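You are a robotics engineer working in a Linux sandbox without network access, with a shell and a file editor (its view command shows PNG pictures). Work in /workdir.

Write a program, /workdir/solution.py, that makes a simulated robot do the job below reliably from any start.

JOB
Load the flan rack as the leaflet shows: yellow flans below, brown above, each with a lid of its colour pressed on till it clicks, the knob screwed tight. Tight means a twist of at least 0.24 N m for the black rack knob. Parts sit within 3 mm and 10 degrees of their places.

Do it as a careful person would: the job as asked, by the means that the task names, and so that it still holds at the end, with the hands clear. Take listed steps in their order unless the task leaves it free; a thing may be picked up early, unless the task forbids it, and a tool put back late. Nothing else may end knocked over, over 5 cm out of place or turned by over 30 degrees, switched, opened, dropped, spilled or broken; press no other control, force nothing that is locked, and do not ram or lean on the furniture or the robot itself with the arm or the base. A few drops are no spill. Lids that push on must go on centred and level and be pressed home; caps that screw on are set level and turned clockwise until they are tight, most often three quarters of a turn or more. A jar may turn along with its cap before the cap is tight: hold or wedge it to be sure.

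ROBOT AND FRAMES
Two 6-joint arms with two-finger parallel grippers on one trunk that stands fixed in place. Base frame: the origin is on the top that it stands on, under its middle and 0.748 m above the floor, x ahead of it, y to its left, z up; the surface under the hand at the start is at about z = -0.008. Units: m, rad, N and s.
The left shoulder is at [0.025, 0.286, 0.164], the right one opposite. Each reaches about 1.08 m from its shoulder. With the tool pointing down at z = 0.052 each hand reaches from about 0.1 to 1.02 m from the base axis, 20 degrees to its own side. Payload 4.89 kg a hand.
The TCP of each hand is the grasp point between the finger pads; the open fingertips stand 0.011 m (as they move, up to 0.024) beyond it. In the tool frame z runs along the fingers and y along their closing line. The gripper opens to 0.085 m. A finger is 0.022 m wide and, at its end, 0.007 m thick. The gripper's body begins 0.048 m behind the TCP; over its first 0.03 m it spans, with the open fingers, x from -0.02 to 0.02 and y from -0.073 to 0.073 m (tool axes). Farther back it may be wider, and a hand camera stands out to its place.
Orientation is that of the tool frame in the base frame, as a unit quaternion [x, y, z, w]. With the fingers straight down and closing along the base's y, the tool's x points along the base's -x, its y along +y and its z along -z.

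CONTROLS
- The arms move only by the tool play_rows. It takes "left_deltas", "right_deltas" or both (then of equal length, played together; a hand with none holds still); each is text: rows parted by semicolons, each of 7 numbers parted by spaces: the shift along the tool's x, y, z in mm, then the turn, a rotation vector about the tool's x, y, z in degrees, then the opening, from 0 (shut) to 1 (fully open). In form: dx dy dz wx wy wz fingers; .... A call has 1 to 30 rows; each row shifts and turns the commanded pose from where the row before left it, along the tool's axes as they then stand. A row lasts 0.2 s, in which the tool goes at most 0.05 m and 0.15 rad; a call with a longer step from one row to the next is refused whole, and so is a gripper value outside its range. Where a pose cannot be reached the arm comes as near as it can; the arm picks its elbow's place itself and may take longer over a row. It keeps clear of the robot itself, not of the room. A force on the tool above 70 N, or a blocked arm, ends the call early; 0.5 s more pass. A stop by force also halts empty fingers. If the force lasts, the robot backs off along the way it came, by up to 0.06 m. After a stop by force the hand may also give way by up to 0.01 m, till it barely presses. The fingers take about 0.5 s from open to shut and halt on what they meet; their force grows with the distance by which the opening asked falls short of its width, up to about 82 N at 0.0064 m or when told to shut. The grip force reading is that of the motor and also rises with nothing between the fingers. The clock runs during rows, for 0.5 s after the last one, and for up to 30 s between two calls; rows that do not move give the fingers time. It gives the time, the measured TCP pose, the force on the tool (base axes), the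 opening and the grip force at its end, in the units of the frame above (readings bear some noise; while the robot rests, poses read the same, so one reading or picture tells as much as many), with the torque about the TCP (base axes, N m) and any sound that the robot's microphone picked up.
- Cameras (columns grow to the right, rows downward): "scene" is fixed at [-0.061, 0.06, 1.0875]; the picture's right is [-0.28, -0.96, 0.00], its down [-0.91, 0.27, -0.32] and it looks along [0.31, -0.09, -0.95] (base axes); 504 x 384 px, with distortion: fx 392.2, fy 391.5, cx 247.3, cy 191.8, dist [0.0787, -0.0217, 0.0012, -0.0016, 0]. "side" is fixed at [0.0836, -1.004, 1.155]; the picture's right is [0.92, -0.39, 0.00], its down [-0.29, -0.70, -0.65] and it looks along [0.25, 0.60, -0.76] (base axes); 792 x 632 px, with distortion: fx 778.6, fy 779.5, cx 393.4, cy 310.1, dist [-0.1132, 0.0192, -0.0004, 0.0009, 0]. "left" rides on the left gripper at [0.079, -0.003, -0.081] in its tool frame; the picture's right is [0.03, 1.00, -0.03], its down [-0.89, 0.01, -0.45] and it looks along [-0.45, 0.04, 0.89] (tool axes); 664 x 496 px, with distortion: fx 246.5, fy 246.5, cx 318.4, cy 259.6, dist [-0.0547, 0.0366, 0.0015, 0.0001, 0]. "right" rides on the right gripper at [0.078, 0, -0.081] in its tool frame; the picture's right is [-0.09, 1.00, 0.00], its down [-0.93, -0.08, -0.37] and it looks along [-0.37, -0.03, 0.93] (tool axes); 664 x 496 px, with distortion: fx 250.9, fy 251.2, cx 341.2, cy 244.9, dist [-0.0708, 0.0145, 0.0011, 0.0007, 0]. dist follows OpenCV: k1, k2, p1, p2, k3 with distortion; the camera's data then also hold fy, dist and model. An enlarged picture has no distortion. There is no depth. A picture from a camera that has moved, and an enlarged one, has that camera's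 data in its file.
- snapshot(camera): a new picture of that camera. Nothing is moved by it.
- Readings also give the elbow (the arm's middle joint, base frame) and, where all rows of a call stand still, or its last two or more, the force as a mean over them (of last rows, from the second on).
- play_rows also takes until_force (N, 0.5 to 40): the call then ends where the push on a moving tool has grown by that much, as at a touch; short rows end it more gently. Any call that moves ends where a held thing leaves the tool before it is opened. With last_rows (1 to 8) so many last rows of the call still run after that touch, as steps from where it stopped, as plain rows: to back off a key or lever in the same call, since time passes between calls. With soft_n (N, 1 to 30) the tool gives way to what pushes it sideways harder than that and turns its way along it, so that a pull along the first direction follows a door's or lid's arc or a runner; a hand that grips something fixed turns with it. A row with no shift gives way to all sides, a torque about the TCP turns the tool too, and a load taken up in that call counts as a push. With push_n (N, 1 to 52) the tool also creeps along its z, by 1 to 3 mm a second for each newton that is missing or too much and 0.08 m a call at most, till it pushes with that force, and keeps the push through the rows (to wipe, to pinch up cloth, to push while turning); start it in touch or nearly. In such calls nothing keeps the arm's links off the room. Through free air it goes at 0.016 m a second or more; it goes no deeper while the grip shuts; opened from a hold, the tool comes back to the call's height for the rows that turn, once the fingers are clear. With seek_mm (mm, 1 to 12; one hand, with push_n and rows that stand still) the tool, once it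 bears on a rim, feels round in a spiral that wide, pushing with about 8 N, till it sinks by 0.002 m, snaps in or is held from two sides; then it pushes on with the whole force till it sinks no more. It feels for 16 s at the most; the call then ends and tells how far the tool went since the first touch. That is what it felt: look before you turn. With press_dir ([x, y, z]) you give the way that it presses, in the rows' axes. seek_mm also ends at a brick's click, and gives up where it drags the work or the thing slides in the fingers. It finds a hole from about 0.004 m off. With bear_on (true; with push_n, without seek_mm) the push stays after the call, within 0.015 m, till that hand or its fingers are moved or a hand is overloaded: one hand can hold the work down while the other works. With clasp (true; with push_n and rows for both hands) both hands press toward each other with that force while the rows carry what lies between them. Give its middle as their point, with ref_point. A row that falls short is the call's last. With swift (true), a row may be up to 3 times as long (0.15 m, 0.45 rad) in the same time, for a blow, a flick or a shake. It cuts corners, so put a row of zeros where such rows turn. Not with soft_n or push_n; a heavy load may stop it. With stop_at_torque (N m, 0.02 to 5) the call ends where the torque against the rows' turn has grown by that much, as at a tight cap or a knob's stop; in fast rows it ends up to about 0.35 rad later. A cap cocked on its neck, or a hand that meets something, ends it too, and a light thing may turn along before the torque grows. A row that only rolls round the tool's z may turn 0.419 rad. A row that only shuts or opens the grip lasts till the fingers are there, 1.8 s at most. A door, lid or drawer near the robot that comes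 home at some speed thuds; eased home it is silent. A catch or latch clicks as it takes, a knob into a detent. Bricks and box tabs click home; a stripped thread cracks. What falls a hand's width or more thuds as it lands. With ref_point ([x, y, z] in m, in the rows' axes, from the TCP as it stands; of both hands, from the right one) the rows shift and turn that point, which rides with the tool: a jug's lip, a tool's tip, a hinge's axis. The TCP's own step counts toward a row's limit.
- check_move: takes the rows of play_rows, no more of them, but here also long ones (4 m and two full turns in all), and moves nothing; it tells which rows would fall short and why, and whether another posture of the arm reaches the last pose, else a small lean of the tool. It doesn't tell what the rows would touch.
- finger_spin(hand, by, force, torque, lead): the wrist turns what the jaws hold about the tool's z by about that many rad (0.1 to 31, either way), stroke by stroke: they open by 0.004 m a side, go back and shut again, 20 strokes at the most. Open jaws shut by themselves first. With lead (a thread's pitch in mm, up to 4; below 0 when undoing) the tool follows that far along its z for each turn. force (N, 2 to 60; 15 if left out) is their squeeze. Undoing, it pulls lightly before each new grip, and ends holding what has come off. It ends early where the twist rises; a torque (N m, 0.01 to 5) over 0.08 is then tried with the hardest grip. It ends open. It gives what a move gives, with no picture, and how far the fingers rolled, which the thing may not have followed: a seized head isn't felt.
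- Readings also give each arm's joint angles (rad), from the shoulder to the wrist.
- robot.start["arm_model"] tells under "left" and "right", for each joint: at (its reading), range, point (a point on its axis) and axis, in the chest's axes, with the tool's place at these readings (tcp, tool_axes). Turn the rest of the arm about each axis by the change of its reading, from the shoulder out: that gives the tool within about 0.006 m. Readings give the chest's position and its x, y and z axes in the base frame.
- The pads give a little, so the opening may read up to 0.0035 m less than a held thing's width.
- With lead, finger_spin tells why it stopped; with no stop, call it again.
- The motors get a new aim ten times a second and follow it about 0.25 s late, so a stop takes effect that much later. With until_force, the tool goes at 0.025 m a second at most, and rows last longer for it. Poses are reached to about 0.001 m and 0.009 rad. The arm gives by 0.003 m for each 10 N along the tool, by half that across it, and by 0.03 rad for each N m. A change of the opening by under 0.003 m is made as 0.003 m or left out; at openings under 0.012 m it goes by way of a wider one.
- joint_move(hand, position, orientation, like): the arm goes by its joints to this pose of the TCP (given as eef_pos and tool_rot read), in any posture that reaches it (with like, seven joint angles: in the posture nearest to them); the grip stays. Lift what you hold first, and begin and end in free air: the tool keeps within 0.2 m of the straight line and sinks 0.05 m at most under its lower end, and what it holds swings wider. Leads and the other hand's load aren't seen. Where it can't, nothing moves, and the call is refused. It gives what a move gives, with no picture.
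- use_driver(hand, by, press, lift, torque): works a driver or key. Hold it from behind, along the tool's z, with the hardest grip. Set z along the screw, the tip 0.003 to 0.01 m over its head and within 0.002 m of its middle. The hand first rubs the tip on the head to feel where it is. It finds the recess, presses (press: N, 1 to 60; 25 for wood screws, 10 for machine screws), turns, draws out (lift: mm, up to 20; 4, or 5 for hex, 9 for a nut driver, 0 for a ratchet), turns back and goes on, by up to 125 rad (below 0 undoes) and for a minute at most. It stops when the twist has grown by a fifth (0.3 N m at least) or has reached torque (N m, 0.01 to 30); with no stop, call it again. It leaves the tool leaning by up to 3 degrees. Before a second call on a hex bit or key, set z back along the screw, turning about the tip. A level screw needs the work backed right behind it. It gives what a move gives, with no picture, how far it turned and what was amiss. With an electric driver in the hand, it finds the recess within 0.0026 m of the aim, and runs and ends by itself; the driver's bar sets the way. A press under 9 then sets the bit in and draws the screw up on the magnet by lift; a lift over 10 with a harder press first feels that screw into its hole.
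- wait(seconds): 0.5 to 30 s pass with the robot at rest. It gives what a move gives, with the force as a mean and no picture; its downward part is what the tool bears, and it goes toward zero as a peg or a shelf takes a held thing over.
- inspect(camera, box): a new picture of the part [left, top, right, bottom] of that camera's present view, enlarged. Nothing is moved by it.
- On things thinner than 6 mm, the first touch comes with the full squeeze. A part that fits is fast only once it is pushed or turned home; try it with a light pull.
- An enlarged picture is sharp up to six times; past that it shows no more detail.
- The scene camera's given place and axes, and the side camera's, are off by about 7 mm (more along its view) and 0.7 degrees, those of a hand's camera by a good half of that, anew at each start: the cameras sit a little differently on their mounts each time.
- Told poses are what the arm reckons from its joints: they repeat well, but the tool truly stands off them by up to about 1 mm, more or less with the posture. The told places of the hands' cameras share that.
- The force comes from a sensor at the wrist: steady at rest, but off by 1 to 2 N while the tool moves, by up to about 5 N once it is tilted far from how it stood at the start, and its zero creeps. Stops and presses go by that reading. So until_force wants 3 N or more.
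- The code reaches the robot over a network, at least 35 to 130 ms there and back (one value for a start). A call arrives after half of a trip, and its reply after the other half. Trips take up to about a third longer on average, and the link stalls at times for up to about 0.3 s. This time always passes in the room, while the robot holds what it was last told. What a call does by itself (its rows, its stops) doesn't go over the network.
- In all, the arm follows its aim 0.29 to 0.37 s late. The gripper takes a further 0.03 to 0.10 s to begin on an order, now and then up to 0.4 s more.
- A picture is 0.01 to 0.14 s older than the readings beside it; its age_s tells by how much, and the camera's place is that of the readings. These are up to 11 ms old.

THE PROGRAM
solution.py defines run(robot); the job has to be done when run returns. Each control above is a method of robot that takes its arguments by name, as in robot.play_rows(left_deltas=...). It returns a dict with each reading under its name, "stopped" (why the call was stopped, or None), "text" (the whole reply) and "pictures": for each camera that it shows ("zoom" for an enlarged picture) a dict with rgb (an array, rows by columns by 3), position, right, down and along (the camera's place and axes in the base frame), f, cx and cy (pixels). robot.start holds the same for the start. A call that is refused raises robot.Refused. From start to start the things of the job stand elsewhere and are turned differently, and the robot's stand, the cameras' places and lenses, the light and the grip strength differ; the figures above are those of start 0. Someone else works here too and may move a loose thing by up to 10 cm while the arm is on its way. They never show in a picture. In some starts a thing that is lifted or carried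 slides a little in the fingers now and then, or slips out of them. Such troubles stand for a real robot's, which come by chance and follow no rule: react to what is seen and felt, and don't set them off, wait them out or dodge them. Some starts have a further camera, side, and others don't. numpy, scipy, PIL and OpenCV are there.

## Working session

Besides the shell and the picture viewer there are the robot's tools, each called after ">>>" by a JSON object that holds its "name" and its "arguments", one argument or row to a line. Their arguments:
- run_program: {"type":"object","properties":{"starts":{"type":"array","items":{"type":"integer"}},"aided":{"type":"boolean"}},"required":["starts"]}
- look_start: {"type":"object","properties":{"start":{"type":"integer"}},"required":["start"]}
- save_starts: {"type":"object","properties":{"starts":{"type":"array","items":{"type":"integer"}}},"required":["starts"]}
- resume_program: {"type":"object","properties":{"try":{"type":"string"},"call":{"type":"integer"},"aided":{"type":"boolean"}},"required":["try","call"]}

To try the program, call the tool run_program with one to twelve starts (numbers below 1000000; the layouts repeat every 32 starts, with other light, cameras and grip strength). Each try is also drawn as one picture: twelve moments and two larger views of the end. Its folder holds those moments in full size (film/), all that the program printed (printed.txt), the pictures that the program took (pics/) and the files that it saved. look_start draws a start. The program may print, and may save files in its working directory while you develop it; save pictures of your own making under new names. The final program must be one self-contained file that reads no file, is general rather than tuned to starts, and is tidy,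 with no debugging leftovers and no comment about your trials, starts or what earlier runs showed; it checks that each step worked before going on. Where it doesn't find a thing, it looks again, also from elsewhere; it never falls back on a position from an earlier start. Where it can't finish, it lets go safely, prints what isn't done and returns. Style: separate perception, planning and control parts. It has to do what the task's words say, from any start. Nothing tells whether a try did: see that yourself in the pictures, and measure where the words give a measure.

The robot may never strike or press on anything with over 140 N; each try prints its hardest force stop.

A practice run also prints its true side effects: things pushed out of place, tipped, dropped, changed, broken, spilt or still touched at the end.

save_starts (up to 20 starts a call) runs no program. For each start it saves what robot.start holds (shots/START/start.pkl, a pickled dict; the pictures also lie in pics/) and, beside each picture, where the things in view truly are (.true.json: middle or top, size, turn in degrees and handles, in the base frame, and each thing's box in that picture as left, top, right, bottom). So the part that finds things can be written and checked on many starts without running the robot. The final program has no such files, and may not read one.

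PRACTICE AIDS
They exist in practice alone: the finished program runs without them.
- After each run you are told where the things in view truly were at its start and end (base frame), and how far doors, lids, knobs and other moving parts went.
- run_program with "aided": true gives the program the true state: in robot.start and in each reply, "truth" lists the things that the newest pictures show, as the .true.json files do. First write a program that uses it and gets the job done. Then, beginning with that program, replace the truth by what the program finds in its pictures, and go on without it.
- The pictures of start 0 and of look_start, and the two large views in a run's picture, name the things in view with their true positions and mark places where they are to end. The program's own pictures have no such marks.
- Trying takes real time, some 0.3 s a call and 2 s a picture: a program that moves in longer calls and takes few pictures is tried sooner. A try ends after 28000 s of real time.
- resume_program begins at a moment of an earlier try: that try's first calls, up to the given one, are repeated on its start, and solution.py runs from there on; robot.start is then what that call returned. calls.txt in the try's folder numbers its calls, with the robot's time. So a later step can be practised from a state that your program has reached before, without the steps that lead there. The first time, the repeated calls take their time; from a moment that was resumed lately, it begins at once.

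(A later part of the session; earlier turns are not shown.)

```bash
cd /workdir && cat src/b_perception.py
```

```text
# ======================================================================================
# Perception: camera views, calibration, and matching the shapes' edges to pictures
# ======================================================================================

def sample(image, pixels):
    pixels = np.asarray(pixels, np.float32)
    values = cv2.remap(image, pixels.reshape(len(pixels), -1, 2), None, cv2.INTER_LINEAR,
                       borderMode=cv2.BORDER_REPLICATE)
    return values.reshape(*pixels.shape[:-1], -1)


class View:
    """A picture and the camera that took it; a hand camera also knows its own hand."""

    def __init__(self, picture, mount_error=Pose(), hand=None, opening=FULL_OPENING):
        axes = np.column_stack([picture["right"], picture["down"], picture["along"]])
        self.told = Pose(picture["position"], Rotation.from_matrix(axes).as_matrix())
        self.picture, self.camera = picture, self.told @ mount_error
        self.rgb = np.ascontiguousarray(picture["rgb"], np.uint8)
        self.size = np.array(self.rgb.shape[1::-1])
        self.focal = np.array([picture["f"], picture.get("fy", picture["f"])])
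        self.middle = np.array([picture["cx"], picture["cy"]]) - 0.5
        self.distortion = np.array(picture.get("dist", np.zeros(5)))[:4]
        self.hand, self.opening = hand, opening
        self.tones = cv2.GaussianBlur(np.log(self.rgb.astype(np.float32) + 20), (0, 0), 0.8)

    def remounted(self, mount_error):
        return View(self.picture, mount_error, self.hand, self.opening)

    def project(self, points):
        local = self.camera.inward(points)
        depth = np.maximum(local[..., 2], 1 * MM)
        x, y = local[..., 0] / depth, local[..., 1] / depth
        k1, k2, p1, p2 = self.distortion
        r2 = x * x + y * y
        radial = 1 + k1 * r2 + k2 * r2 * r2
        bent = np.stack([x * radial + 2 * p1 * x * y + p2 * (r2 + 2 * x * x),
                         y * radial + 2 * p2 * x * y + p1 * (r2 + 2 * y * y)], -1)
        return np.where((r2 < 2)[..., None], bent * self.focal + self.middle, -1e3)

    @cached_property
    def clear(self):
        """The part of the picture that the hand does not cover."""
        mask = np.zeros(self.rgb.shape[:2], np.uint8)
        mask[3:-3, 3:-3] = 255
        if self.hand is not None:
            for box in corners(hand_boxes(self.opening)[:7] + [[-1 * MM], [1 * MM]]):
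                local = self.camera.inward(self.hand.outward(box))
                flat = local[:, :2] / np.maximum(local[:, 2:], 1 * MM)
                r2 = np.minimum((flat ** 2).sum(1, keepdims=True), 1)
                pixels = flat * (1 + self.distortion[0] * r2) * self.focal + self.middle
                cv2.fillConvexPoly(mask, cv2.convexHull(pixels.astype(np.int32)), 0)
        return mask

    def sees(self, points, owner=None, others=()):
        """Which points lie in the picture, hidden neither by the hand nor by the given things."""
        seen = sample(self.clear, self.project(points))[..., 0] > 128
        for thing in [*others, owner] if owner else others:
            seen &= ~hidden_by(thing, points, self.camera.p, thing is owner)
        return seen


def hidden_by(thing, points, eye, own):
    """Which points the thing's solids hide from the eye; a solid does not hide its own edges."""
    start = thing.pose.inward(points)
    ray = thing.pose.inward(eye) - start
    hidden = np.zeros(len(points), bool)
    for x, y, radius, bottom, top in thing.solids:
        offset = start[:, :2] - (x, y)
        rise = np.maximum(ray[:, 2], 1e-6)
        enter, leave = np.maximum((bottom - start[:, 2]) / rise, 0), np.minimum((top - start[:, 2]) / rise, 1)
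        nearest = -(offset * ray[:, :2]).sum(1) / np.maximum((ray[:, :2] ** 2).sum(1), 1e-12)
        miss = np.linalg.norm(offset + np.clip(nearest, enter, leave)[:, None] * ray[:, :2], axis=1)
        on_it = (np.linalg.norm(offset, axis=1) < radius + 1.5 * MM) & (start[:, 2] > bottom - 0.5 * MM)
        hidden |= (leave > enter) & (miss < radius + 0.5 * MM) & ~(on_it & own)
    return hidden


def ground_grid(centre, half, step):
    x, y = (c + np.arange(-round(h / step), round(h / step) + 1) * step
            for c, h in zip(centre[:2], np.broadcast_to(half, 2)))
    return np.stack(np.meshgrid(x, y, [centre[2]]), -1)[:, :, 0]


def track_marks(views, centre):
    """Sight lines (view, mark, xyz in the camera's axes) to marks near the table; zero if unseen."""
    step, window = 0.7 * MM, (31, 31)
    grid = ground_grid(centre, 0.22, step)
    maps = []
    for view in views:
        grey = sample(view.tones, view.project(grid)).mean(2)
        grey -= cv2.GaussianBlur(grey, (0, 0), 5)
        grey /= np.sqrt(cv2.GaussianBlur(grey * grey, (0, 0), 8) + 0.008 ** 2)
        maps.append(np.clip(128 + 50 * grey * view.sees(grid), 0, 255).astype(np.uint8))
    marks = cv2.goodFeaturesToTrack(maps[0], 700, 0.01, 12, blockSize=15)
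    if marks is None:
        raise Setback("the table shows no marks to calibrate a camera by")
    sights = np.zeros((len(views), len(marks), 3))
    for view, image, sight in zip(views, maps, sights):
        found, ok, _ = cv2.calcOpticalFlowPyrLK(maps[0], image, marks, None, winSize=window, maxLevel=3)
        for k in np.flatnonzero(ok):
            a, b = (cv2.getRectSubPix(m, window, at[k, 0].tolist()) for m, at in ((maps[0], marks), (image, found)))
            if b.std() > 5 and cv2.matchTemplate(a, b, cv2.TM_CCOEFF_NORMED)[0, 0] > 0.8:
                sight[k] = unit(view.camera.inward(grid[0, 0] + np.append(found[k, 0], 0) * step))
    return sights[:, sights.any(2).sum(0) >= 3]


def calibrate(views, centre):
    """How a hand camera truly sits on its mount, and the table's height, from views of the table."""
    sights = track_marks(views, centre)
    seen = sights.any(2)
    if seen.shape[1] < 15:
        raise Setback("too few marks on the table to calibrate a camera by")

    def intersect(x):
        cameras = [view.told @ Pose(x[:3], turn(x[3:])) for view in views]
        eyes = np.array([camera.p for camera in cameras])
        rays = np.einsum("vij,vnj->vni", [camera.R for camera in cameras], sights)
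        across = (np.eye(3) - rays[..., None] * rays[..., None, :]) * seen[..., None, None]
        marks = np.linalg.solve(across.sum(0), np.einsum("vnij,vj->ni", across, eyes)[..., None])[..., 0]
        return marks, np.einsum("vnij,vnj->vni", across, unit(marks - eyes[:, None]))

    def residuals(x):
        return np.concatenate([intersect(x)[1][seen].ravel() / 1e-3, x[:3] / (10 * MM), x[3:] / DEG])

    x = least_squares(residuals, np.zeros(6), loss="soft_l1", x_scale=1e-3).x
    x = least_squares(residuals, x, loss="cauchy", x_scale=1e-3).x
    marks, misses = intersect(x)
    heights = marks[np.linalg.norm(misses, axis=2).max(0) < 3e-3, 2]
    if len(heights) < 10:
        raise Setback("the views of a hand camera do not agree")
    close = np.abs(heights - heights[:, None]) < 1 * MM
    return Pose(x[:3], turn(x[3:])), np.median(heights[close[close.sum(1).argmax()]])


def edge_directions(views, grid, step, contrast=0.04):
    """Mean over the views of the edges' doubled directions, laid onto a level grid."""
    total, count = np.zeros((*grid.shape[:2], 2), np.float32), np.zeros(grid.shape[:2], np.float32)
    for view in views:
        cell = step * view.focal[0] / max(view.camera.p[2] - grid[0, 0, 2], 0.03)
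        pixels = view.project(grid)
        tones = sample(cv2.GaussianBlur(view.tones, (0, 0), 0.5 * cell), pixels)
        gx, gy = (cv2.Sobel(tones, cv2.CV_32F, k, 1 - k, scale=1 / 8) for k in (1, 0))
        xx, yy, xy = (gx * gx).sum(2), (gy * gy).sum(2), (gx * gy).sum(2)
        steep = np.clip((unit(view.camera.p - grid)[..., 2] - 0.45) / 0.25, 0, 1)
        seen = steep * (sample(view.clear, pixels)[..., 0] > 128)
        total += np.stack([xx - yy, 2 * xy], -1) * (seen / (xx + yy + contrast ** 2))[..., None]
        count += seen
    return total / np.maximum(count, min(len(views) / 2, 1.5))[..., None]


def scan(views, kind, centre, half, step, scale=1.0, count=1):
    """The best matches for a level thing whose underside lies at the centre's height."""
    shape = SHAPES[kind]
    grid = ground_grid(centre, half, step)
    level = np.abs(shape.tangents[:, 2]) < 0.1
    if len(views) == 1:
        level &= shape.facing @ (views[0].camera.p - centre) >= 0
    layers = [(level & (shape.points[:, 2] == z), edge_directions(views, grid + UP * z * scale, step))
              for z in np.unique(shape.points[level, 2])]
    reach = int(np.linalg.norm(shape.points[:, :2], axis=1).max() * scale / step) + 2
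    yaws = np.arange(0, shape.period, 1.5 / reach) if shape.period else [0.0]
    best, best_yaw = np.full(grid.shape[:2], -1, np.float32), np.zeros(grid.shape[:2])
    for yaw in yaws:
        cells = np.rint(shape.points @ turn(UP * yaw).T * scale / step).astype(int) + reach
        doubled = 2 * (np.arctan2(shape.tangents[:, 1], shape.tangents[:, 0]) + yaw)
        score = np.zeros_like(best)
        for (chosen, directions), (k, wave) in product(layers, enumerate((np.cos, np.sin))):
            kernel = np.zeros((2 * reach + 1, 2 * reach + 1), np.float32)
            np.add.at(kernel, (cells[chosen, 1], cells[chosen, 0]), -wave(doubled[chosen]) / level.sum())
            score += cv2.filter2D(directions[..., k], -1, kernel, borderType=cv2.BORDER_CONSTANT)
        best_yaw[score > best] = yaw
        best = np.maximum(best, score)
    found = []
    for _ in range(count):
        cell = np.unravel_index(best.argmax(), best.shape)
        found.append(Thing(kind, Pose.upright(grid[cell], best_yaw[cell]), scale, score=float(best[cell])))
        cv2.circle(best, (int(cell[1]), int(cell[0])), reach, -1, -1)
    return found


def edge_hits(view, thing, others, reach):
    """The picture's edges near the thing's visible ones.

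    For each visible edge sample: how it moves across the sight line as the thing shifts, turns and
    grows, and the offsets and strengths of the picture's edges along that way. Also the pixel's size.
    """
    shape, pose = thing.shape, thing.pose
    points, tangents = pose.outward(shape.points * thing.scale), shape.tangents @ pose.R.T
    rays = points - view.camera.p
    pixel = np.linalg.norm(rays.mean(0)) / view.focal[0]
    seen = ((rays @ pose.R * shape.facing).sum(1) <= 0) & view.sees(points, thing, others)
    if seen.sum() < 8:
        return None
    points, tangents, normals = points[seen], tangents[seen], unit(np.cross(rays, tangents))[seen]
    step = max(0.7 * pixel, 0.1 * MM)
    offsets = np.arange(-int(reach / step) - 4, int(reach / step) + 5) * step
    probes = points[:, None] + normals[:, None] * offsets[:, None]
    profile = np.mean([sample(view.tones, view.project(probes + tangents[:, None] * k * step))
                       for k in (-2, 0, 2)], 0)
    slope = np.linalg.norm(gaussian_filter1d(profile, 1.0, axis=1, order=1), axis=2)
    before, here, after = slope[:, :-2], slope[:, 1:-1], slope[:, 2:]
    peak = (here > before) & (here >= after)
    between = peak * 0.5 * (after - before) / np.maximum(2 * here - before - after, 1e-9)
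    strength = peak * here ** 2 / (here ** 2 + 0.02 ** 2) * np.sqrt(here / (slope.max(1, keepdims=True) + 1e-9))
    arms = points - pose.p
    motion = np.column_stack([normals, np.cross(arms, normals), (arms * normals).sum(1)])
    return motion, offsets[1:-1] + between * step, strength, pixel


def slack(across, up, lean=0.0, yaw=0.0, scale=0.0):
    """How far a fit may be expected to stray from its first guess (mm, degrees, fraction)."""
    return np.diag([across * MM, across * MM, up * MM, lean * DEG, lean * DEG, yaw * DEG, scale])


def fit(things, views, freedom, others=(), blur=2.0 * MM):
    """Moves things, as one body about the first one's origin, until their edges match the pictures.

    The columns of freedom are the ways it may move. The score tells how much of the edges is found.
    """
    strayed, score = np.zeros(freedom.shape[1]), 0.0
    for width in np.geomspace(blur, 0.25 * MM, 5):
        origin = things[0].pose.p
        hits = []
        for view, thing in product(views, things):
            hit = edge_hits(view, thing, [t for t in (*things, *others) if t is not thing], 2.5 * width + 0.5 * MM)
            if hit:
                lever, motion = thing.pose.p - origin, hit[0]
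                motion[:, 3:] += np.column_stack([np.cross(lever, motion[:, :3]), motion[:, :3] @ lever])
                hits.append((motion @ freedom, *hit[1:]))
        if not hits:
            break
        step = np.zeros_like(strayed)
        for _ in range(8):
            stiffness, pull, found = np.eye(len(step)), -strayed, []
            for motion, offsets, strength, pixel in hits:
                spread = max(width, 0.8 * pixel)
                match = strength * np.exp(-0.5 * ((offsets - (motion @ step)[:, None]) / spread) ** 2)
                total = match.sum(1)
                weight = 0.1 / (total + 0.2) / spread ** 2
                stiffness = stiffness + motion.T @ (motion * (total * weight)[:, None])
                pull = pull + motion.T @ ((match * offsets).sum(1) * weight)
                found.append(match.max(1))
            step = np.linalg.solve(stiffness, pull)
        strayed, change, score = strayed + step, freedom @ step, np.concatenate(found).mean()
        things = [replace(t, scale=t.scale * (1 + change[6]),
                          pose=t.pose.shifted((t.pose.p - origin) * change[6]).turned(change[3:6], origin).shifted(change[:3]))
                  for t in things]
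    return [replace(t, score=score) for t in things]


def best(things):
    return max(things, key=lambda thing: thing.score)


def locate(thing, levels, views, others):
    """The thing as found near its last known pose: flat at one of the levels, unless it clearly leans."""
    guesses = []
    for level in levels:
        guess = thing.at(thing.pose.levelled(level))
        match, = scan(views, thing.kind, guess.pose.p, thing.radius + 10 * MM, 1 * MM, thing.scale)
        twist = wrap(match.pose.yaw - guess.pose.yaw, thing.shape.period) if thing.shape.period else 0.0
        guesses += [guess, thing.at(Pose.upright(match.pose.p, guess.pose.yaw + twist))]
    flat = best(fit([guess], views, slack(1.5, 1, 0, 3), others, 1.5 * MM)[0] for guess in guesses)
    leaning = best(fit([guess], views, slack(4, 4, 8, 3), others, 3 * MM)[0] for guess in (thing, flat))
    rise = min(levels - flat.pose.p[2], key=abs)
    on_rim = flat.pose.p[2] + rise > levels.min() + (TRAY_FLOOR + 1) * MM
    if leaning.pose.lean > 3.5 * DEG and leaning.score > flat.score + (0.01 if on_rim else 0.1):
        return leaning
    sight = np.mean([unit(view.camera.p - flat.top) for view in views], 0)
    flat = flat.at(flat.pose.shifted(sight / sight[2] * rise))
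    return fit([flat], views, slack(1.5, 0, 0, 3, 0.01), others, 1 * MM)[0]


def locate_held(thing, view, others):
    """The thing in the hand; it has slid or tipped in the fingers only if that matches clearly better."""
< truncated lines 278-279 >
...slide * MM)) for slide in (0, -4, 4, 8)]
    slid, tipped = (best(fit([guess], [view], slack(3, 3, lean, 3), others, 2.5 * MM)[0] for guess in guesses)
                    for lean in (0, 5))
    return max((still, 0), (slid, 0.04), (tipped, 0.1), key=lambda option: option[0].score - option[1])[0]


def colour_of(thing, views):
    """Yellow or brown, by how much greener than blue its top is against the brightest parts of the pictures."""
    points = thing.top + circle(17, -3, spacing=4)[:, :3] * MM
    tints = []
    for view in views:
        seen = view.sees(points) & (unit(view.camera.p - points)[:, 2] > 0.6)
        if seen.mean() > 0.5:
            white = np.percentile(view.rgb[::4, ::4], 95, axis=(0, 1))
            _, green, blue = (sample(view.rgb, view.project(points[seen])) / white).T
            tints.append(np.median(green - blue))
    if not tints:
        return "unknown"
    return "yellow" if np.median(tints) > 0.22 else "brown"


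def rim_outline(views, guess):
    """The pose of a tray or basket, and half its length and width."""
    half = guess.shape.points.max(0)
    grid = ground_grid(guess.pose.p + UP * half[2], 0.21, 1 * MM)
    directions = edge_directions(views, grid, 1 * MM, contrast=0.15)

    def side(yaw, k):
        angle = yaw + k * np.pi / 2
        offsets = half[k % 2] + np.arange(-20, 21) * MM
        along = heading(angle + np.pi / 2) * np.linspace(-0.7, 0.7, 40)[:, None] * half[1 - k % 2]
        points = guess.pose.p + heading(angle) * offsets[:, None, None] + along
        strength = (sample(directions, (points - grid[0, 0])[..., :2] / MM) @ heading(2 * angle)[:2]).mean(1)
        return strength.max(), offsets[strength.argmax()]

    yaw = max(guess.pose.yaw + np.arange(-5, 5.1, 0.5) * DEG, key=lambda yaw: sum(side(yaw, k)[0] for k in range(4)))
    ahead, behind = np.reshape([side(yaw, k)[1] for k in range(4)], (2, 2))
    return Pose.upright(guess.pose.p, yaw) @ Pose([*(ahead - behind) / 2, 0]), (ahead + behind) / 2


def rim_points(pose, half, rings):
    """Points round a rim; each ring is set in by some mm and lies at some height in mm."""
    edges = [edge for inset, z in rings for edge in rectangle(*2 * (half / MM - inset), z, 0)]
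    return pose.outward(np.vstack(edges)[:, :3] * MM)


class Scene:
    """What is known of the table: the rack with all that is on it, the loose parts and the fixtures."""

    PARTS = {"guard": 1, "tier": 2, "flan": 6, "lid": 6, "knob": 1}
    HALF_SIZE = (0.38, 0.62)
    # Seen from the leaflet's front edge: the back wall, the door on the right and the dresser on the left.
    WALLS = [((0.165, 0, 0), 0), ((0.19, -0.46, 0), -62), ((0, 0.8, 0), 90)]
    LEAST_SCORE = 0.38
    LEAST_IN_SEAT = {"guard": 0.3, "tier": 0.45, "flan": 0.33, "lid": 0.5, "knob": 0.33}
    PLAIN_ON_TABLE = {"guard": 0.55, "tier": 0.52, "flan": 0.58, "lid": 0.46, "knob": 0.65}

    def __init__(self):
        self.table, self.fixtures = 0.0, np.zeros((0, 3))
        self.rack, self.loose, self.trays, self.walls = [], [], [], []

    @property
    def middle(self):
        return np.array([0.38, 0.0, self.table])

    @property
    def foot(self):
        return self.rack[0]

    @property
    def post(self):
        return self.rack[1]

    @property
    def scale(self):
        return self.foot.scale

    def besides(self, *things):
        return [thing for thing in self.rack + self.loose if thing not in things]

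    def on_rack(self, kind, colour=None):
        return [thing for thing in self.rack if thing.kind == kind and colour in (None, thing.colour)]

    def from_post(self, point):
        return np.linalg.norm((point - self.foot.pose.p)[:2])

    def inside_rim(self, point):
        """How far a point lies inside the rim of a tray."""
        return max((np.min(half - np.abs(pose.inward(point)[:2])) for pose, half in self.trays), default=0)

    def ground(self, point):
        """The place under a point, on a tray's floor or on the table."""
        return np.array([*point[:2], self.table + (self.inside_rim(point) > 0) * TRAY_FLOOR * MM])

    def levels(self, thing):
        """The heights at which the thing may stand flat: on other things or in a seat, else on table, tray or rim."""
        point = thing.pose.p
        if point[2] - self.table > (9 if self.from_post(point) < self.foot.radius else 16) * MM:
            seats = [seat for seat in self.open_seats(thing.kind) if 1.5 * MM < seat.gap(thing.pose)[0] < 7 * MM]
            return np.array([pose.p[2] for pose in (thing.pose, *seats)])
        if len(self.trays) == 2 and abs(self.inside_rim(point)) > 20 * MM:
            return self.ground(point)[2:]
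        return self.table + np.array([0, TRAY_FLOOR, TRAY_RIM - 0.7]) * MM

    def open_seats(self, kind):
        """The poses on the rack that wait for a part of this kind."""
        tiers, size = self.on_rack("tier"), self.scale * MM
        if kind == "flan":
            seats = [tier.pose @ Pose(cup * size) for tier in tiers[-1:] for cup in CUPS + UP * CUP_FLOOR]
        elif kind == "lid":
            seats = [flan.pose.raised((FLAN_HEIGHT - LID_OVERLAP) * size) for flan in self.on_rack("flan")]
        else:
            height = THREAD_START if kind == "knob" else TIER_SEAT + len(tiers) * TIER_HEIGHT
            seats = [self.foot.pose @ Pose.upright(UP * height * size, 30 * DEG * (kind == "guard"))]
        return [seat for seat in seats if all(seat.gap(thing.pose)[0] > 0.02 for thing in self.on_rack(kind))]

    def adopt(self, thing):
        """Counts a loose thing to the rack if it sits in an open seat; the knob may be any way down its thread."""
        for seat in self.open_seats(thing.kind):
            off = seat.inverse() @ thing.pose
            twist = wrap(off.yaw, thing.shape.period) if thing.shape.period else 0.0
            if (np.hypot(*off.p[:2]) < 3.5 * MM and off.lean < 7 * DEG and abs(twist) < 7 * DEG
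                    and (-12 if thing.kind == "knob" else -5) * MM < off.p[2] < 5 * MM):
                play = off.p * {"flan": (1, 1, 0), "lid": (1, 1, 0), "knob": UP}.get(thing.kind, 0)
                thing.pose = seat @ Pose.upright(play, off.yaw)
                self.loose.remove(thing)
                self.rack.append(thing)
                return True
        return False

    # ---- keeping up with things from close by

    def follow(self, thing, view, others=(), earlier=()):
        """Updates the thing's pose from a new view, and from earlier ones too if it has not moved since."""
        others = [*self.besides(thing), *others]
        found = locate(replace(thing, scale=self.scale), self.levels(thing), [view], others)
        if found.score < self.LEAST_SCORE + (0.14 if found.pose.gap(thing.pose)[0] > 10 * MM else 0):
            raise Setback(f"the {thing} is not where it was")
        if earlier and found.pose.lean > DEG and found.pose.near(thing.pose, 4 * MM, 5 * DEG):
            found, = fit([found], [*earlier, view], slack(2, 2, 3, 2, 0.005), others, 1 * MM)
        thing.pose, thing.scale = found.pose, found.scale

    def follow_rack(self, views, others=()):
        moved = fit(self.rack, views, slack(2, 0, 0, 2 if self.on_rack("tier") else 0.3), others, 2.5 * MM)
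        if moved[0].score < 0.27:
            raise Setback("the rack is not where it was")
        self.move_rack(moved[0].pose)

    def rack_at(self, pose):
        foot = self.foot.pose
        return [thing.at(thing.pose.turned(UP * (pose.yaw - foot.yaw), foot.p).shifted(pose.p - foot.p))
                for thing in self.rack]

    def move_rack(self, pose):
        for thing, moved in zip(self.rack, self.rack_at(pose)):
            thing.pose = moved.pose

    def follow_flan(self, flan, view, others):
        """Finds where a flan sits within the play of its cup."""
        flan.pose = fit([flan], [view], slack(0.7, 0), [*self.besides(flan), *others], 1.5 * MM)[0].pose

    def follow_knob(self, knob, view):
        """Finds how far down its thread the knob is."""
        guesses = [knob.at(self.foot.pose.raised((THREAD_START - depth) * self.scale * MM)) for depth in range(0, 12, 2)]
        found = best(fit([guess], [view], slack(0.3, 1, scale=0.005), blur=1 * MM)[0] for guess in guesses)
        if found.score < self.LEAST_SCORE:
            self.rack.remove(knob)
            raise Setback("the knob is not on its thread")
        knob.pose = found.pose

    def check_around(self, point, view):
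        """Makes sure that the loose parts in plain sight round a point have stayed in their places."""
        for thing in self.loose:
            others = self.besides(thing)
            if np.linalg.norm(thing.pose.p - point) < 0.2 and view.sees(thing.surface(), None, others).mean() > 0.8:
                if fit([thing], [view], slack(2, 2, 3, 2), others)[0].score < 0.3:
                    raise Setback(f"the {thing} is not where it was")

    # ---- finding everything anew

    def find_rack(self, views):
        """Finds the rack roughly, from views of the whole table."""
        if not self.on_rack("tier"):
            guess = scan(views, "foot", self.middle, self.HALF_SIZE, 2 * MM)
            foot, = fit(guess, views, slack(4, 0, scale=0.03), blur=3 * MM)
            self.rack = [foot, replace(foot, kind="post")]
        else:
            freedom = slack(3, 0, 0, 5)
            foot = fit(self.rack, views, freedom, blur=3 * MM)[0]
            if foot.score < self.LEAST_SCORE + 0.1:
                places = scan(views, "foot", foot.pose.p, 0.2, 2 * MM, self.scale, 2)
                poses = [Pose.upright(place.pose.p, yaw * DEG) for place, yaw in product(places, range(0, 360, 12))]
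                foot = best([foot, *(fit(self.rack_at(pose), views, freedom, blur=3 * MM)[0] for pose in poses)])
        if foot.score < self.LEAST_SCORE:
            raise Setback("the rack is not in sight")
        self.move_rack(foot.pose)

    def measure_rack(self, views):
        """Finds the rack exactly; while it is bare, which way the post's flats face and the size of the set.

        The flats are so narrow that what is left of the camera's offset has to be taken out on the way.
        """
        if self.on_rack("tier"):
            self.follow_rack(views)
            return
        freedom = slack(1.5, 0.5, 0, 20, 0.01)
        for _ in range(3):
            trials = [fit(self.rack_at(Pose.upright(self.foot.pose.p, yaw)), views, freedom, blur=1 * MM)
                      for yaw in np.arange(0, 120, 20) * DEG]
            self.rack = fit(max(trials, key=lambda things: things[0].score), views, freedom, blur=0.5 * MM)
            offsets = [(self.foot.pose.p - fit(self.rack, [view], slack(1, 1), blur=1 * MM)[0].pose.p) @ view.camera.R
                       for view in views]
            for view in views:
                view.camera = view.camera @ Pose(np.mean(offsets, 0))
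        self.move_rack(self.foot.pose.levelled(self.table))

    def find_fixtures(self, views):
        """Finds the leaflet's stand, which tells where the walls are, the basket with its heap, and the trays."""
        leaflet, = scan(views, "leaflet", self.middle + [0.17, 0, 0], (0.2, 0.45), 4 * MM)
        front = Pose.upright(leaflet.pose.p, wrap(leaflet.pose.yaw, np.pi))
        stand = best(fit([leaflet.at(front @ Pose([0, y * MM, 0]))], views, slack(8, 0, 0, 2), blur=3 * MM)[0]
                     for y in (-16, 0, 16)).pose
        basket, = scan(views, "basket", stand.outward([-0.115, 0.505, 0]), (0.24, 0.2), 4 * MM)
        trays = [tray for tray in scan(views, "tray", self.middle, self.HALF_SIZE, 4 * MM, count=3)
                 if tray.score > 0.3 and tray.pose.gap(basket.pose)[0] > 0.12]
        self.trays = [rim_outline(views, tray) for tray in trays[:2]]
        points = [rim_points(*tray, [(0, TRAY_RIM), (4, TRAY_RIM), (7, TRAY_FLOOR + 1)]) for tray in self.trays]
        points.append(rim_points(*rim_outline(views, basket), [(3, 35), (0, 56), (25, 75), (50, 90), (75, 90)]))
        face = [line((0.57 * z, -216, z), (0.57 * z, 216, z), spacing=15) for z in range(0, 275, 15)]
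        sides = [line((0.57 * z, y, z), (160, y, z), spacing=8) for z in range(0, 275, 8) for y in (-216, 216)]
        wall_box = [line((125, -400, z), (125, 30, z), spacing=15) for z in range(580, 750, 20)]
        self.fixtures = np.vstack([*points, stand.outward(np.vstack(face + sides + wall_box)[:, :3] * MM)])
        self.walls = [stand @ Pose.upright(place, facing * DEG) for place, facing in self.WALLS]

    def missing(self, kind):
        return self.PARTS[kind] - sum(thing.kind == kind for thing in self.besides())

    def find_parts(self, views):
        """Looks for all parts that are missing; flans and lids look alike, so the better match goes first."""
        for kinds, level, step in ((["guard"], 0, 1.8), (["tier"], 0, 1.8), (["flan", "lid"], 5, 1.8), (["knob"], 0, 1.4)):
            guesses = [guess for kind in kinds if self.missing(kind)
                       for guess in scan(views, kind, self.middle + UP * level * MM, self.HALF_SIZE, step * MM, self.scale, 16)]
            for guess in sorted(guesses, key=lambda guess: -guess.score):
                if self.missing(guess.kind) and guess.score > 0.35 and self.is_vacant(guess.pose.p):
                    self.examine(guess, [view for view in views if unit(view.camera.p - guess.pose.p)[2] > 0.5])

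    def is_vacant(self, point):
        column = point + UP * np.arange(4)[:, None] * 5 * MM
        return (all(wall.inward(point)[0] < -0.03 for wall in self.walls)
                and all(thing.distances(column).min() > 5 * MM for thing in self.besides()))

    def examine(self, guess, views):
        """Takes a guess among the loose parts if its edges bear it out."""
        guess = guess.at(Pose(self.ground(guess.pose.p), guess.pose.R))
        flat, = fit([guess], views, slack(3, 0, 0, 5), self.rack, 3 * MM)
        free, = fit([guess], views, slack(4, 5, 8, 5), self.rack, 3 * MM)
        thing = free if free.score > flat.score + 0.08 and free.pose.p[2] > self.table - 2 * MM else flat
        if thing.kind in ("flan", "lid"):
            thing.colour = colour_of(thing, views)
        if thing.score > self.LEAST_SCORE:
            self.loose.append(thing)

    def find_in_seats(self, views, kind, colour):
        """Looks whether a part that is not plainly on the table lies in an open seat, maybe askew."""
        doubtful = [thing for thing in self.loose if thing.kind == kind and thing.score < self.PLAIN_ON_TABLE[kind]]
        for seat in self.open_seats(kind):
            thing = locate(Thing(kind, seat, self.scale, colour), seat.p[2:], views, self.rack)
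            if thing.score > self.LEAST_IN_SEAT[kind] and (self.missing(kind) or doubtful):
                if not self.missing(kind):
                    self.loose.remove(doubtful.pop())
                self.loose.append(thing)
                self.adopt(thing)
```

```bash
cd /workdir && cat src/c_planning.py; cat dev/sq.py; cat dev/y0.py
```

```text
# ======================================================================================
# Planning: reach, clearance, grasps and routes
# ======================================================================================

SHOULDER = np.array([0.06, -0.42, 0.164])
UPPER_ARM, FOREARM, WRIST_OFFSET, WRIST_LINK, HAND_LENGTH = 0.425, 0.392, 0.1335, 0.1, 0.242
MIRROR = {"right": np.array([1, 1, 1]), "left": np.array([1, -1, 1])}


def posture(side, pose):
    """Joint angles and the places of shoulder, elbow and wrist joints for a pose; None out of reach."""
    mirror = MIRROR[side]
    x_axis, z_axis = pose.R[:, 0] * mirror, pose.R[:, 2] * mirror
    wrist = pose.p * mirror - HAND_LENGTH * z_axis - SHOULDER
    if np.hypot(*wrist[:2]) < WRIST_OFFSET + 0.02:
        return None
    swing = np.arctan2(wrist[1], wrist[0]) - np.arcsin(WRIST_OFFSET / np.hypot(*wrist[:2]))
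    ahead, inward = heading(swing), heading(swing + np.pi / 2)
    pitch = np.arctan2(-z_axis @ ahead, -z_axis[2])
    link = np.cos(pitch) * ahead - np.sin(pitch) * UP
    end = wrist - WRIST_LINK * link - WRIST_OFFSET * inward
    cosine = (end @ end - UPPER_ARM ** 2 - FOREARM ** 2) / (2 * UPPER_ARM * FOREARM)
    if abs(cosine) > 1:
        return None
    bend = np.arccos(cosine)
    lift = np.arctan2(end @ ahead, end[2]) - np.arctan2(FOREARM * np.sin(bend), UPPER_ARM + FOREARM * cosine)
    roll = np.arctan2(np.cross(x_axis, link) @ z_axis, -x_axis @ link)
    angles = np.array([swing, lift, bend, lift + bend - pitch, np.pi / 2 - np.arcsin(z_axis @ inward), roll])
    elbow = UPPER_ARM * (np.sin(lift) * ahead + np.cos(lift) * UP)
    return angles, (np.array([elbow, end, end + WRIST_OFFSET * inward, wrist]) + SHOULDER) * mirror


JOINT_LIMITS = np.array([[-2.0, -1.6, 0.35, -1.05, 0.5, -2.9], [2.0, 1.9, 2.73, 4.65, 2.64, 2.9]])
PARKING, TURNING_PLACE = np.array([0.37, -0.38, 0.28]), np.array([0.35, -0.13, 0.0])
OPEN_HAND = corners(hand_boxes(FULL_OPENING)).reshape(-1, 3)


def parking_pose(side):
    return Pose(PARKING * MIRROR[side], hand_rotation(0))


def segment_distances(points, start, end):
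    share = np.clip((points - start) @ (end - start) / np.sum((end - start) ** 2), 0, 1)
    return np.linalg.norm(points - start - share[:, None] * (end - start), axis=1)


def in_reach(side, pose, leeway=0.0):
    """Whether the arm gets there with its hand clear of its own upper arm and base; leeway is in rad."""
    found = posture(side, pose)
    if found is None or np.abs(found[0] - found[0].clip(*JOINT_LIMITS)).max() > leeway:
        return False
    hand, elbow = pose.outward(OPEN_HAND) * MIRROR[side], found[1][0] * MIRROR[side]
    offset = 0.138 * heading(found[0][0] + np.pi / 2)
    return (segment_distances(hand, SHOULDER + offset, elbow + offset).min() > 0.097 - 0.1 * leeway
            and segment_distances(hand, SHOULDER * [1, 1, 0], SHOULDER).min() > 0.105 - 0.1 * leeway)


def robot_points(side):
    """Points on the camera stand, the plates under the arms and the other arm when it is parked."""
    rings = [circle(55 if z < 100 else 40, z, spacing=15) for z in range(0, 700, 25)]
    rings += [circle(70, z, at=(100, 290, 0), spacing=15) for z in range(90, 700, 25)]
    rings += [circle(75, z, at=PARKING * MIRROR["left"] / MM, spacing=15) for z in range(-20, 320, 25)]
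    plates = [line(a * mirror, b * mirror, spacing=4) for mirror in MIRROR.values() for inset in (0, 5, 10, 20)
              for a, b in product([(160 - inset, -320 - inset, 3)], [(-40, -320 - inset, 3), (160 - inset, -520, 3)])]
    return np.vstack(rings + plates)[:, :3] * MM * MIRROR[side]


class Room:
    """The space in which one arm moves."""

    PADDING = np.array([1.5, 2.5, 4, 1.5, 2.5, 4, 6, 6, 6, 6, 6]) * MM
    JOINT_RADIUS = 0.07
    MARGIN, AMPLE = 12 * MM, 20 * MM

    def __init__(self, scene, side, *ignored):
        self.side, self.table, self.walls = side, scene.table, scene.walls
        self.points = np.vstack([robot_points(side), scene.fixtures, *(t.surface() for t in scene.besides(*ignored))])
        self.tall = self.points[self.points[:, 2] > 0.07]

    def from_walls(self, points):
        return -max((wall.inward(points)[..., 0].max() for wall in self.walls), default=-1)

    def clearance(self, hand, boxes, leeway=0.0):
        """How much room the hand has beyond the padding of its boxes; minus infinity where the arm cannot be."""
        if not in_reach(self.side, hand, leeway):
            return -np.inf
        joints, outline = posture(self.side, hand)[1][1:], hand.outward(corners(boxes))
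        if (outline[..., 2].min() < self.table + 0.5 * MM or self.from_walls(outline) < 0
                or self.from_walls(joints) < self.JOINT_RADIUS
                or np.linalg.norm(self.tall - joints[:, None], axis=2).min() < self.JOINT_RADIUS):
            return -np.inf
        local = hand.inward(self.points)
        local = local[np.all((local > boxes[:, 0].min(0) - 0.03) & (local < boxes[:, 1].max(0) + 0.03), 1), None]
        outside = np.maximum(boxes[:, 0] - local, local - boxes[:, 1])
        distances = np.linalg.norm(np.maximum(outside, 0), axis=2) + np.minimum(outside.max(2), 0)
        return (distances - self.PADDING).min(initial=self.AMPLE)

    def space_round(self, thing):
        near = np.linalg.norm(self.points - thing.pose.p, axis=1) < 0.15
        return thing.distances(self.points[near]).min(initial=0.05)

    def swing(self, start, goal, stride):
        """Poses on an arc round the arm's base, turning the way that keeps the wrist in its range."""
        base = SHOULDER * MIRROR[self.side]
        first, last = (np.array([bearing(p), np.hypot(*p[:2]), p[2]]) for p in (start.p - base, goal.p - base))
        change = posture(self.side, goal)[0] - posture(self.side, start)[0]
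        twist = (change[0] - change[5]) * MIRROR[self.side][1]
        twist += wrap(Pose(R=goal.R @ start.R.T).yaw - twist)
        untwisted = Pose(R=turn(-UP * twist) @ goal.R)
        length = np.linalg.norm((last - first) * [max(first[1], last[1]), 1, 1])
        count = int(max(length / stride, (abs(twist) + start.gap(untwisted)[1]) / 0.14)) + 1
        shares = np.arange(1, count + 1) / count
        return [Pose(base + heading(angle) * radius + UP * z, turn(UP * twist * share) @ start.toward(untwisted, share).R)
                for share, (angle, radius, z) in zip(shares, first + np.outer(shares, last - first))]

    def route(self, start, goal, opening, load=None):
        """A clear way to the goal, by way of the parking place if there is no direct one, or None."""
        for stops in ([start, goal], [start, parking_pose(self.side), goal]):
            legs = [self.crossing(a, b, opening, load) for a, b in zip(stops, stops[1:])]
            if all(legs):
                return sum(legs, [])
        return None

    def crossing(self, start, goal, opening, load):
        """The lowest clear way out of the start, across, and in to the goal, or None."""
        boxes, stride = hand_boxes(opening), (30 if load else 45) * MM

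        def leeway(hand):
            return 0.2 * hand.near(start, 0.15, 0.5) * (not in_reach(self.side, start))

        def room_at(hand):
            round_load = self.space_round(load.at(hand @ load.pose)) - 3 * MM if load else np.inf
            return min(self.clearance(hand, boxes, leeway(hand)), round_load)

        def way_out(pose, height):
            rise = max(height - pose.p[2], 0)
            above, behind = pose.raised(rise), pose.drawn_back(-rise / pose.R[2, 2])
            if all(in_reach(self.side, hand, leeway(hand)) for hand in between(pose, above)):
                return above
            return behind if all(room_at(hand) > 0 for hand in between(pose, behind, 15 * MM)) else None

        def drawn_in(pose):
            return pose.shifted([min(0.42 - pose.p[0], 0), 0, 0])

        def at_turning_place(pose):
            base, place = SHOULDER * MIRROR[self.side], TURNING_PLACE * MIRROR[self.side] + UP * pose.p[2]
            return Pose(place, turn(UP * (bearing(place - base) - bearing(pose.p - base))) @ pose.R)

        heights = np.arange(min(start.p[2], goal.p[2], 0.3), 0.36, 0.02)
        detours = [(), (drawn_in,), (at_turning_place,), (drawn_in, at_turning_place)]
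        for tight, detour, height in [*product([False], detours, heights), *product([True], detours, heights[::-2])]:
            ends = first, last = way_out(start, height), way_out(goal, height)
            if not (first and last):
                continue
            rooms = np.array([room_at(end) for end in ends])
            if rooms.min() < (-4 * MM if tight else self.MARGIN):
                continue

            def is_clear(hand):
                away = np.array([max(hand.gap(end)[0] - 25 * MM, 0) for end in ends])
                return room_at(hand) > min(self.MARGIN, *(rooms + away / 5)) - 0.5 * MM

            stops = [first, *(stop(first) for stop in detour), *(stop(last) for stop in detour[::-1]), last]
            legs = [(a, b) for a, b in zip(stops, stops[1:]) if not a.near(b, 0.1 * MM, 0.1 * DEG)]
            if all(map(is_clear, stops)) and all(is_clear(hand) for leg in legs for hand in self.swing(*leg, 15 * MM)):
                across = [hand for a, b in legs for hand in (a, *self.swing(a, b, stride))]
                return [*between(start, first, stride), *across, last, *between(last, goal, stride), goal]
        return None


@dataclass
class Handling:
    """How a kind of part is held and set in; lengths in mm, choices with the best first."""
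    width: float        # between the jaws
    squeeze: float      # how far under that width they are told to shut
    heights: tuple      # of the pads' lowest point over the part's underside
    gaps: tuple         # beside it while the jaws are open
    touch: float        # force in N that tells it has met something
    tolerance: float    # how far over its seat it may come to bear at the first try


HANDLING = {"tier": Handling(23.1, 5.5, (24,), (10,), 10, 4.5),
            "flan": Handling(50.0, 3.0, (29, 34), (7, 3.5), 4, 3),
            "lid": Handling(55.0, 4.0, (2.5, 5, 7), (6, 3), 4, 3),
            "guard": Handling(24.0, 3.4, (5.5,), (9,), 6, 4.5),
            "knob": Handling(33.5, 4.5, (13,), (8,), 4, 4.5)}
TILTS = np.array([0, 15, 28, 40, 48]) * DEG
YAWS = np.arange(0, 360, 10) * DEG
LOOKING_DISTANCE = 65 * MM


def seats(scene, thing):
    """The poses in which the part may go onto the rack next, turned every way that its shape allows."""
    yaws = np.arange(0, 359 * DEG, thing.shape.period) if thing.shape.period else YAWS
    return [Pose.upright(seat.p, yaw + seat.yaw * bool(thing.shape.period))
            for seat, yaw in product(scene.open_seats(thing.kind), yaws)]


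@dataclass
class Approach:
    """Where the hand is to be, where it lines up for that, and where it looks from first."""
    hand: Pose
    entry: Pose
    lookout: Pose
    opening: float
    clearance: float
    cost: float


class Planner:
    """Chooses grasps and ways to set parts down; it shuns hand poses that have failed."""

    def __init__(self, scene):
        self.scene, self.failed = scene, []

    def effort(self, side, hand, now):
        found = posture(side, hand)
        if found is None:
            return np.inf
        return (2 * max(abs(found[0][5]) - 2, 0) + 0.6 * np.sqrt(now.gap(hand)[1])
                + 8 * sum(hand.near(pose, 20 * MM, 25 * DEG) for pose in self.failed))

    def placing(self, room, load, poses, now):
        """The best approach to set the load down in one of the poses, or None."""
        handling, best = HANDLING[load.kind], None
        for gap in handling.gaps:
            opening = (handling.width * load.scale + 2 * gap) * MM
            boxes = hand_boxes(opening)
            for seat in poses:
                hand = seat @ load.pose.inverse()
                on_post = self.scene.from_post(seat.p) < 0.02
                entry = hand.raised(self.scene.post.top[2] + 7 * MM - seat.p[2] if on_post else 13 * MM)
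                lookout = entry.drawn_back(LOOKING_DISTANCE)
                effort = self.effort(room.side, hand, now) + min(20 * now.gap(lookout)[0], 1)
                clearance = np.inf
                for pose in [hand, *between(hand, entry, 20 * MM), *between(entry, lookout, 25 * MM)]:
                    clearance = min(clearance, room.clearance(pose, boxes))
                    cost = effort + 0.6 * max(8 - clearance / MM, 0)
                    if clearance < 0 or best and cost >= best.cost:
                        break
                else:
                    best = Approach(hand, entry, lookout, opening, clearance, cost)
            if best:
                break
        return best

    def grasping(self, side, thing, now):
        """The best approach to take the thing, preferably so that it can go straight onto the rack, or None."""
        handling, room = HANDLING[thing.kind], Room(self.scene, side, thing)
        width = handling.width * thing.scale * MM
        choices = []
        for yaw, tilt, (rank, height) in product(YAWS, TILTS, enumerate(handling.heights)):
            rotation = hand_rotation(yaw, tilt)
            pad = UP * height * MM + heading(yaw) * PAD_HALF_WIDTH * (1 - tilt / (45 * DEG))
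            hand = thing.pose @ Pose(pad - rotation @ [-PAD_HALF_WIDTH, 0, tip_reach(width)], rotation)
            cost = self.effort(side, hand, now) + 6 * tilt + 2 * rank ** 2
            hold = (tilt, height, round(wrap(yaw + DEG, thing.shape.period) / DEG) if thing.shape.period else 0)
            choices += [(cost + 1.5 * k, hand, width + 2 * gap * MM, hold) for k, gap in enumerate(handling.gaps)]
        best, onward = None, {}
        for cost, hand, opening, hold in sorted(choices, key=lambda choice: choice[0]):
            if best and cost >= best.cost:
                break
            swept, lookout = hand_boxes(opening, width), hand.drawn_back(LOOKING_DISTANCE)
            swept[:, 0, 2] -= LOOKING_DISTANCE
            clearance = room.clearance(hand, swept)
            cost += max(4 - clearance / MM, 0) + 20 * (clearance < 0)
            if cost < (best.cost if best else np.inf) and room.clearance(lookout, hand_boxes(opening)) > 0:
                if hold not in onward:
                    load = thing.at(hand.inverse() @ thing.pose)
                    place = self.placing(room, load, seats(self.scene, thing), hand)
                    onward[hold] = place.cost if place else 15
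                if best is None or cost + onward[hold] < best.cost:
                    best = Approach(hand, lookout, lookout, opening, clearance, cost + onward[hold])
        return best

    def free_spots(self, room, thing):
        """Poses on the bare table or a tray's floor, in easy reach and with the most room round them."""
        grid = ground_grid(np.array([0.36, -0.2, 0]) * MIRROR[room.side], (0.2, 0.26), 0.02).reshape(-1, 3)
        spots = [thing.at(Pose(self.scene.ground(point))) for point in grid
                 if np.linalg.norm((point * MIRROR[room.side] - SHOULDER)[:2]) > 0.29
                 and room.from_walls(point) > 0.17 + thing.radius]
        spots = sorted(spots, key=room.space_round)[-4:]
        poses = [Pose.upright(spot.pose.p, yaw) for spot, yaw in product(spots, YAWS[::3])]
        return [pose for pose in poses if room.space_round(thing.at(pose)) > 5 * MM]

    def pressing(self, side, lid, now):
        """The pose in which the shut fingertips touch the middle of the lid."""
        room, boxes = Room(self.scene, side, lid), hand_boxes(0)
        hands = [Pose(lid.top + UP * (tip_reach(0) - 1.5 * MM), hand_rotation(yaw)) for yaw in YAWS]
        return min(hands, key=lambda hand: self.effort(side, hand, now) - room.clearance(hand.raised(8 * MM), boxes) / MM)

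    def holding(self, side, now):
        """The best approach to hold the foot down with the shut fingers, aslant between two cups, or None."""
        foot, options = self.scene.foot, []
        room, boxes = Room(self.scene, side, foot), hand_boxes(0)
        for gap, swerve, tilt in product(foot.pose.yaw + THIRDS + 60 * DEG, (0, -8, 8), (48, 44)):
            rotation = hand_rotation(gap + swerve * DEG, tilt * DEG)
            spot = foot.pose.p + (heading(gap) * 56 + UP * FOOT_TOP) * foot.scale * MM
            hand = Pose(spot - rotation @ [-PAD_HALF_WIDTH, 0, tip_reach(0)], rotation)
            entry = hand.raised(7 * MM)
            lookout = entry.drawn_back(LOOKING_DISTANCE)
            clearance = min(room.clearance(pose, boxes) for pose in [hand, entry, *between(entry, lookout, 25 * MM)])
            from_own_side = -(heading(gap) * MIRROR[side])[1]
            cost = self.effort(side, hand, now) - 6 * from_own_side - clearance / MM + 0.2 * (abs(swerve) - tilt)
            if clearance > 0 and from_own_side > -0.3:
                options.append(Approach(hand, entry, lookout, 0.0, clearance, cost))
        return min(options, key=lambda option: option.cost, default=None)

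    def viewpoints(self, side, mount):
        """Hand poses from which its camera looks at the rack from all round."""
        room, boxes, poses = Room(self.scene, side), hand_boxes(FULL_OPENING), []
        for yaw in np.arange(-60, 211, 54) * DEG * MIRROR[side][1]:
            rotation = hand_rotation(yaw, -20 * DEG)
            eye = self.scene.foot.pose.p + UP * 0.085 - 0.26 * unit(rotation @ mount.R @ [0, -0.25, 1])
            poses.append(Pose(eye - rotation @ mount.p, rotation))
        return [pose for pose in poses if room.clearance(pose, boxes) > 15 * MM]
from lib import *
# sq.py RUN cols width start:idx ...
ims=[]
for a in sys.argv[4:]:
    s,i=a.split(':'); v=Pics(f'{sys.argv[1]}_start{s}')[int(i)]
    ims.append(label(draw(v,v.things,2,(0,255,0),v.things[:-1]),a))
mont(ims,int(sys.argv[2]),int(sys.argv[3]))

# dev: logging round the real job
_print = print
def print(*a): log('PRINT', *a); _print('#%d' % _ST['n'], *a)
def _attach(views, things):
    for v in views:
        if hasattr(v, 'index'): _PICS[v.index]['things'] += [pack(t) for t in things]
_locate = locate
def locate(thing, levels, views, others):
    f = _locate(thing, levels, views, others); _attach(views[-1:], [f])
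    log('    locate', thing, ps(f.pose), 'moved', (f.pose.p - thing.pose.p) / MM, 'dyaw %.1f' % (wrap(f.pose.yaw - thing.pose.yaw) / DEG), 'score %.2f' % f.score, 'sc %.3f' % f.scale); return f
_locate_held = locate_held
def locate_held(thing, view, others):
    f = _locate_held(thing, view, others); _attach([view], [f])
    log('    held', thing, 'moved', (f.top - thing.top) @ view.hand.R / MM, 'turn', turn_vector(f.pose.R @ thing.pose.R.T) @ view.hand.R / DEG, 'score %.2f' % f.score); return f
def _after(cls, name, note):
    old = getattr(cls, name)
    def new(s, *a, **k):
        r = old(s, *a, **k); note(s, r, *a, **k); return r
    setattr(cls, name, new)
def _before(cls, name, note):
    old = getattr(cls, name)
    def new(s, *a, **k):
        note(s, *a, **k); return old(s, *a, **k)
    setattr(cls, name, new)
def _stock(s, r, views):
    log('  STOCK table %.1f scale %.3f trays %d wall %s' % (s.table / MM, s.scale, len(s.trays), ps(s.walls[0])))
    for t in s.besides(): log('     ', 'R' if t in s.rack else ' ', t, ps(t.pose), '%.2f' % t.score)
    _attach(views, s.besides())
_after(Scene, 'find_parts', _stock)
_after(View, 'remounted', lambda s, r, e: setattr(r, 'index', s.index))
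_after(Scene, 'measure_rack', lambda s, r, v: (log('  POST', ps(s.foot.pose), '%.3f %.2f' % (s.scale, s.foot.score)), _attach(v, s.rack)))
_fit = fit
def fit(things, views, *a, **k):
    r = _fit(things, views, *a, **k); _ST['score'] = r[0].score; return r
_after(Scene, 'follow_rack', lambda s, r, v, o=(): (log('    rack', ps(s.foot.pose), '%.2f' % _ST['score']), _attach(v, s.rack)))
_before(Job, 'pick', lambda s, arm, t: log('== PICK', t, arm.side, ps(t.pose), 'cpu %.0f' % time.process_time()))
_after(Planner, 'grasping', lambda s, g, side, t, now: log('    grasp', t, side, *([hs(g.hand), 'op %.0f cl %.1f cost %.1f' % (g.opening / MM, g.clearance / MM, g.cost)] if g else [None])))
_after(Job, 'line_up', lambda s, g, arm: log('    place', hs(g.hand), 'op %.0f cl %.1f' % (g.opening / MM, g.clearance / MM), 'seat', ps(g.hand @ arm.load.pose), 'held', arm.load.pose.p / MM))
_after(Job, 'lower', lambda s, h, arm, place: log('    lowered to %.1f' % (h / MM)))
_after(Scene, 'follow_knob', lambda s, r, k, v: log('    knob over guard %.1f' % ((k.pose.p[2] - s.on_rack('guard')[0].top[2]) / MM)))
_before(Scene, 'follow_flan', lambda s, f, v, o: _ST.update(was=f.pose.p))
_after(Scene, 'follow_flan', lambda s, r, f, v, o: log('    flan moved', (f.pose.p - _ST['was']) / MM, '%.2f' % _ST['score']))
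_after(Scene, 'find_rack', lambda s, r, v: log('  RACK', ps(s.foot.pose), '%.2f' % _ST['score']))
_after(Planner, 'holding', lambda s, g, side, now: log('    hold', side, *([hs(g.hand), 'cl %.1f cost %.1f' % (g.clearance / MM, g.cost)] if g else [None])))
_after(Job, 'turn_knob', lambda s, r, arm, angle, step, **k: k or log('    twist %.2f' % arm.torque[2]))
_after(Job, 'twist_knob', lambda s, r, *a: log('    twist =%.2f' % r))
run = spied(run)
```

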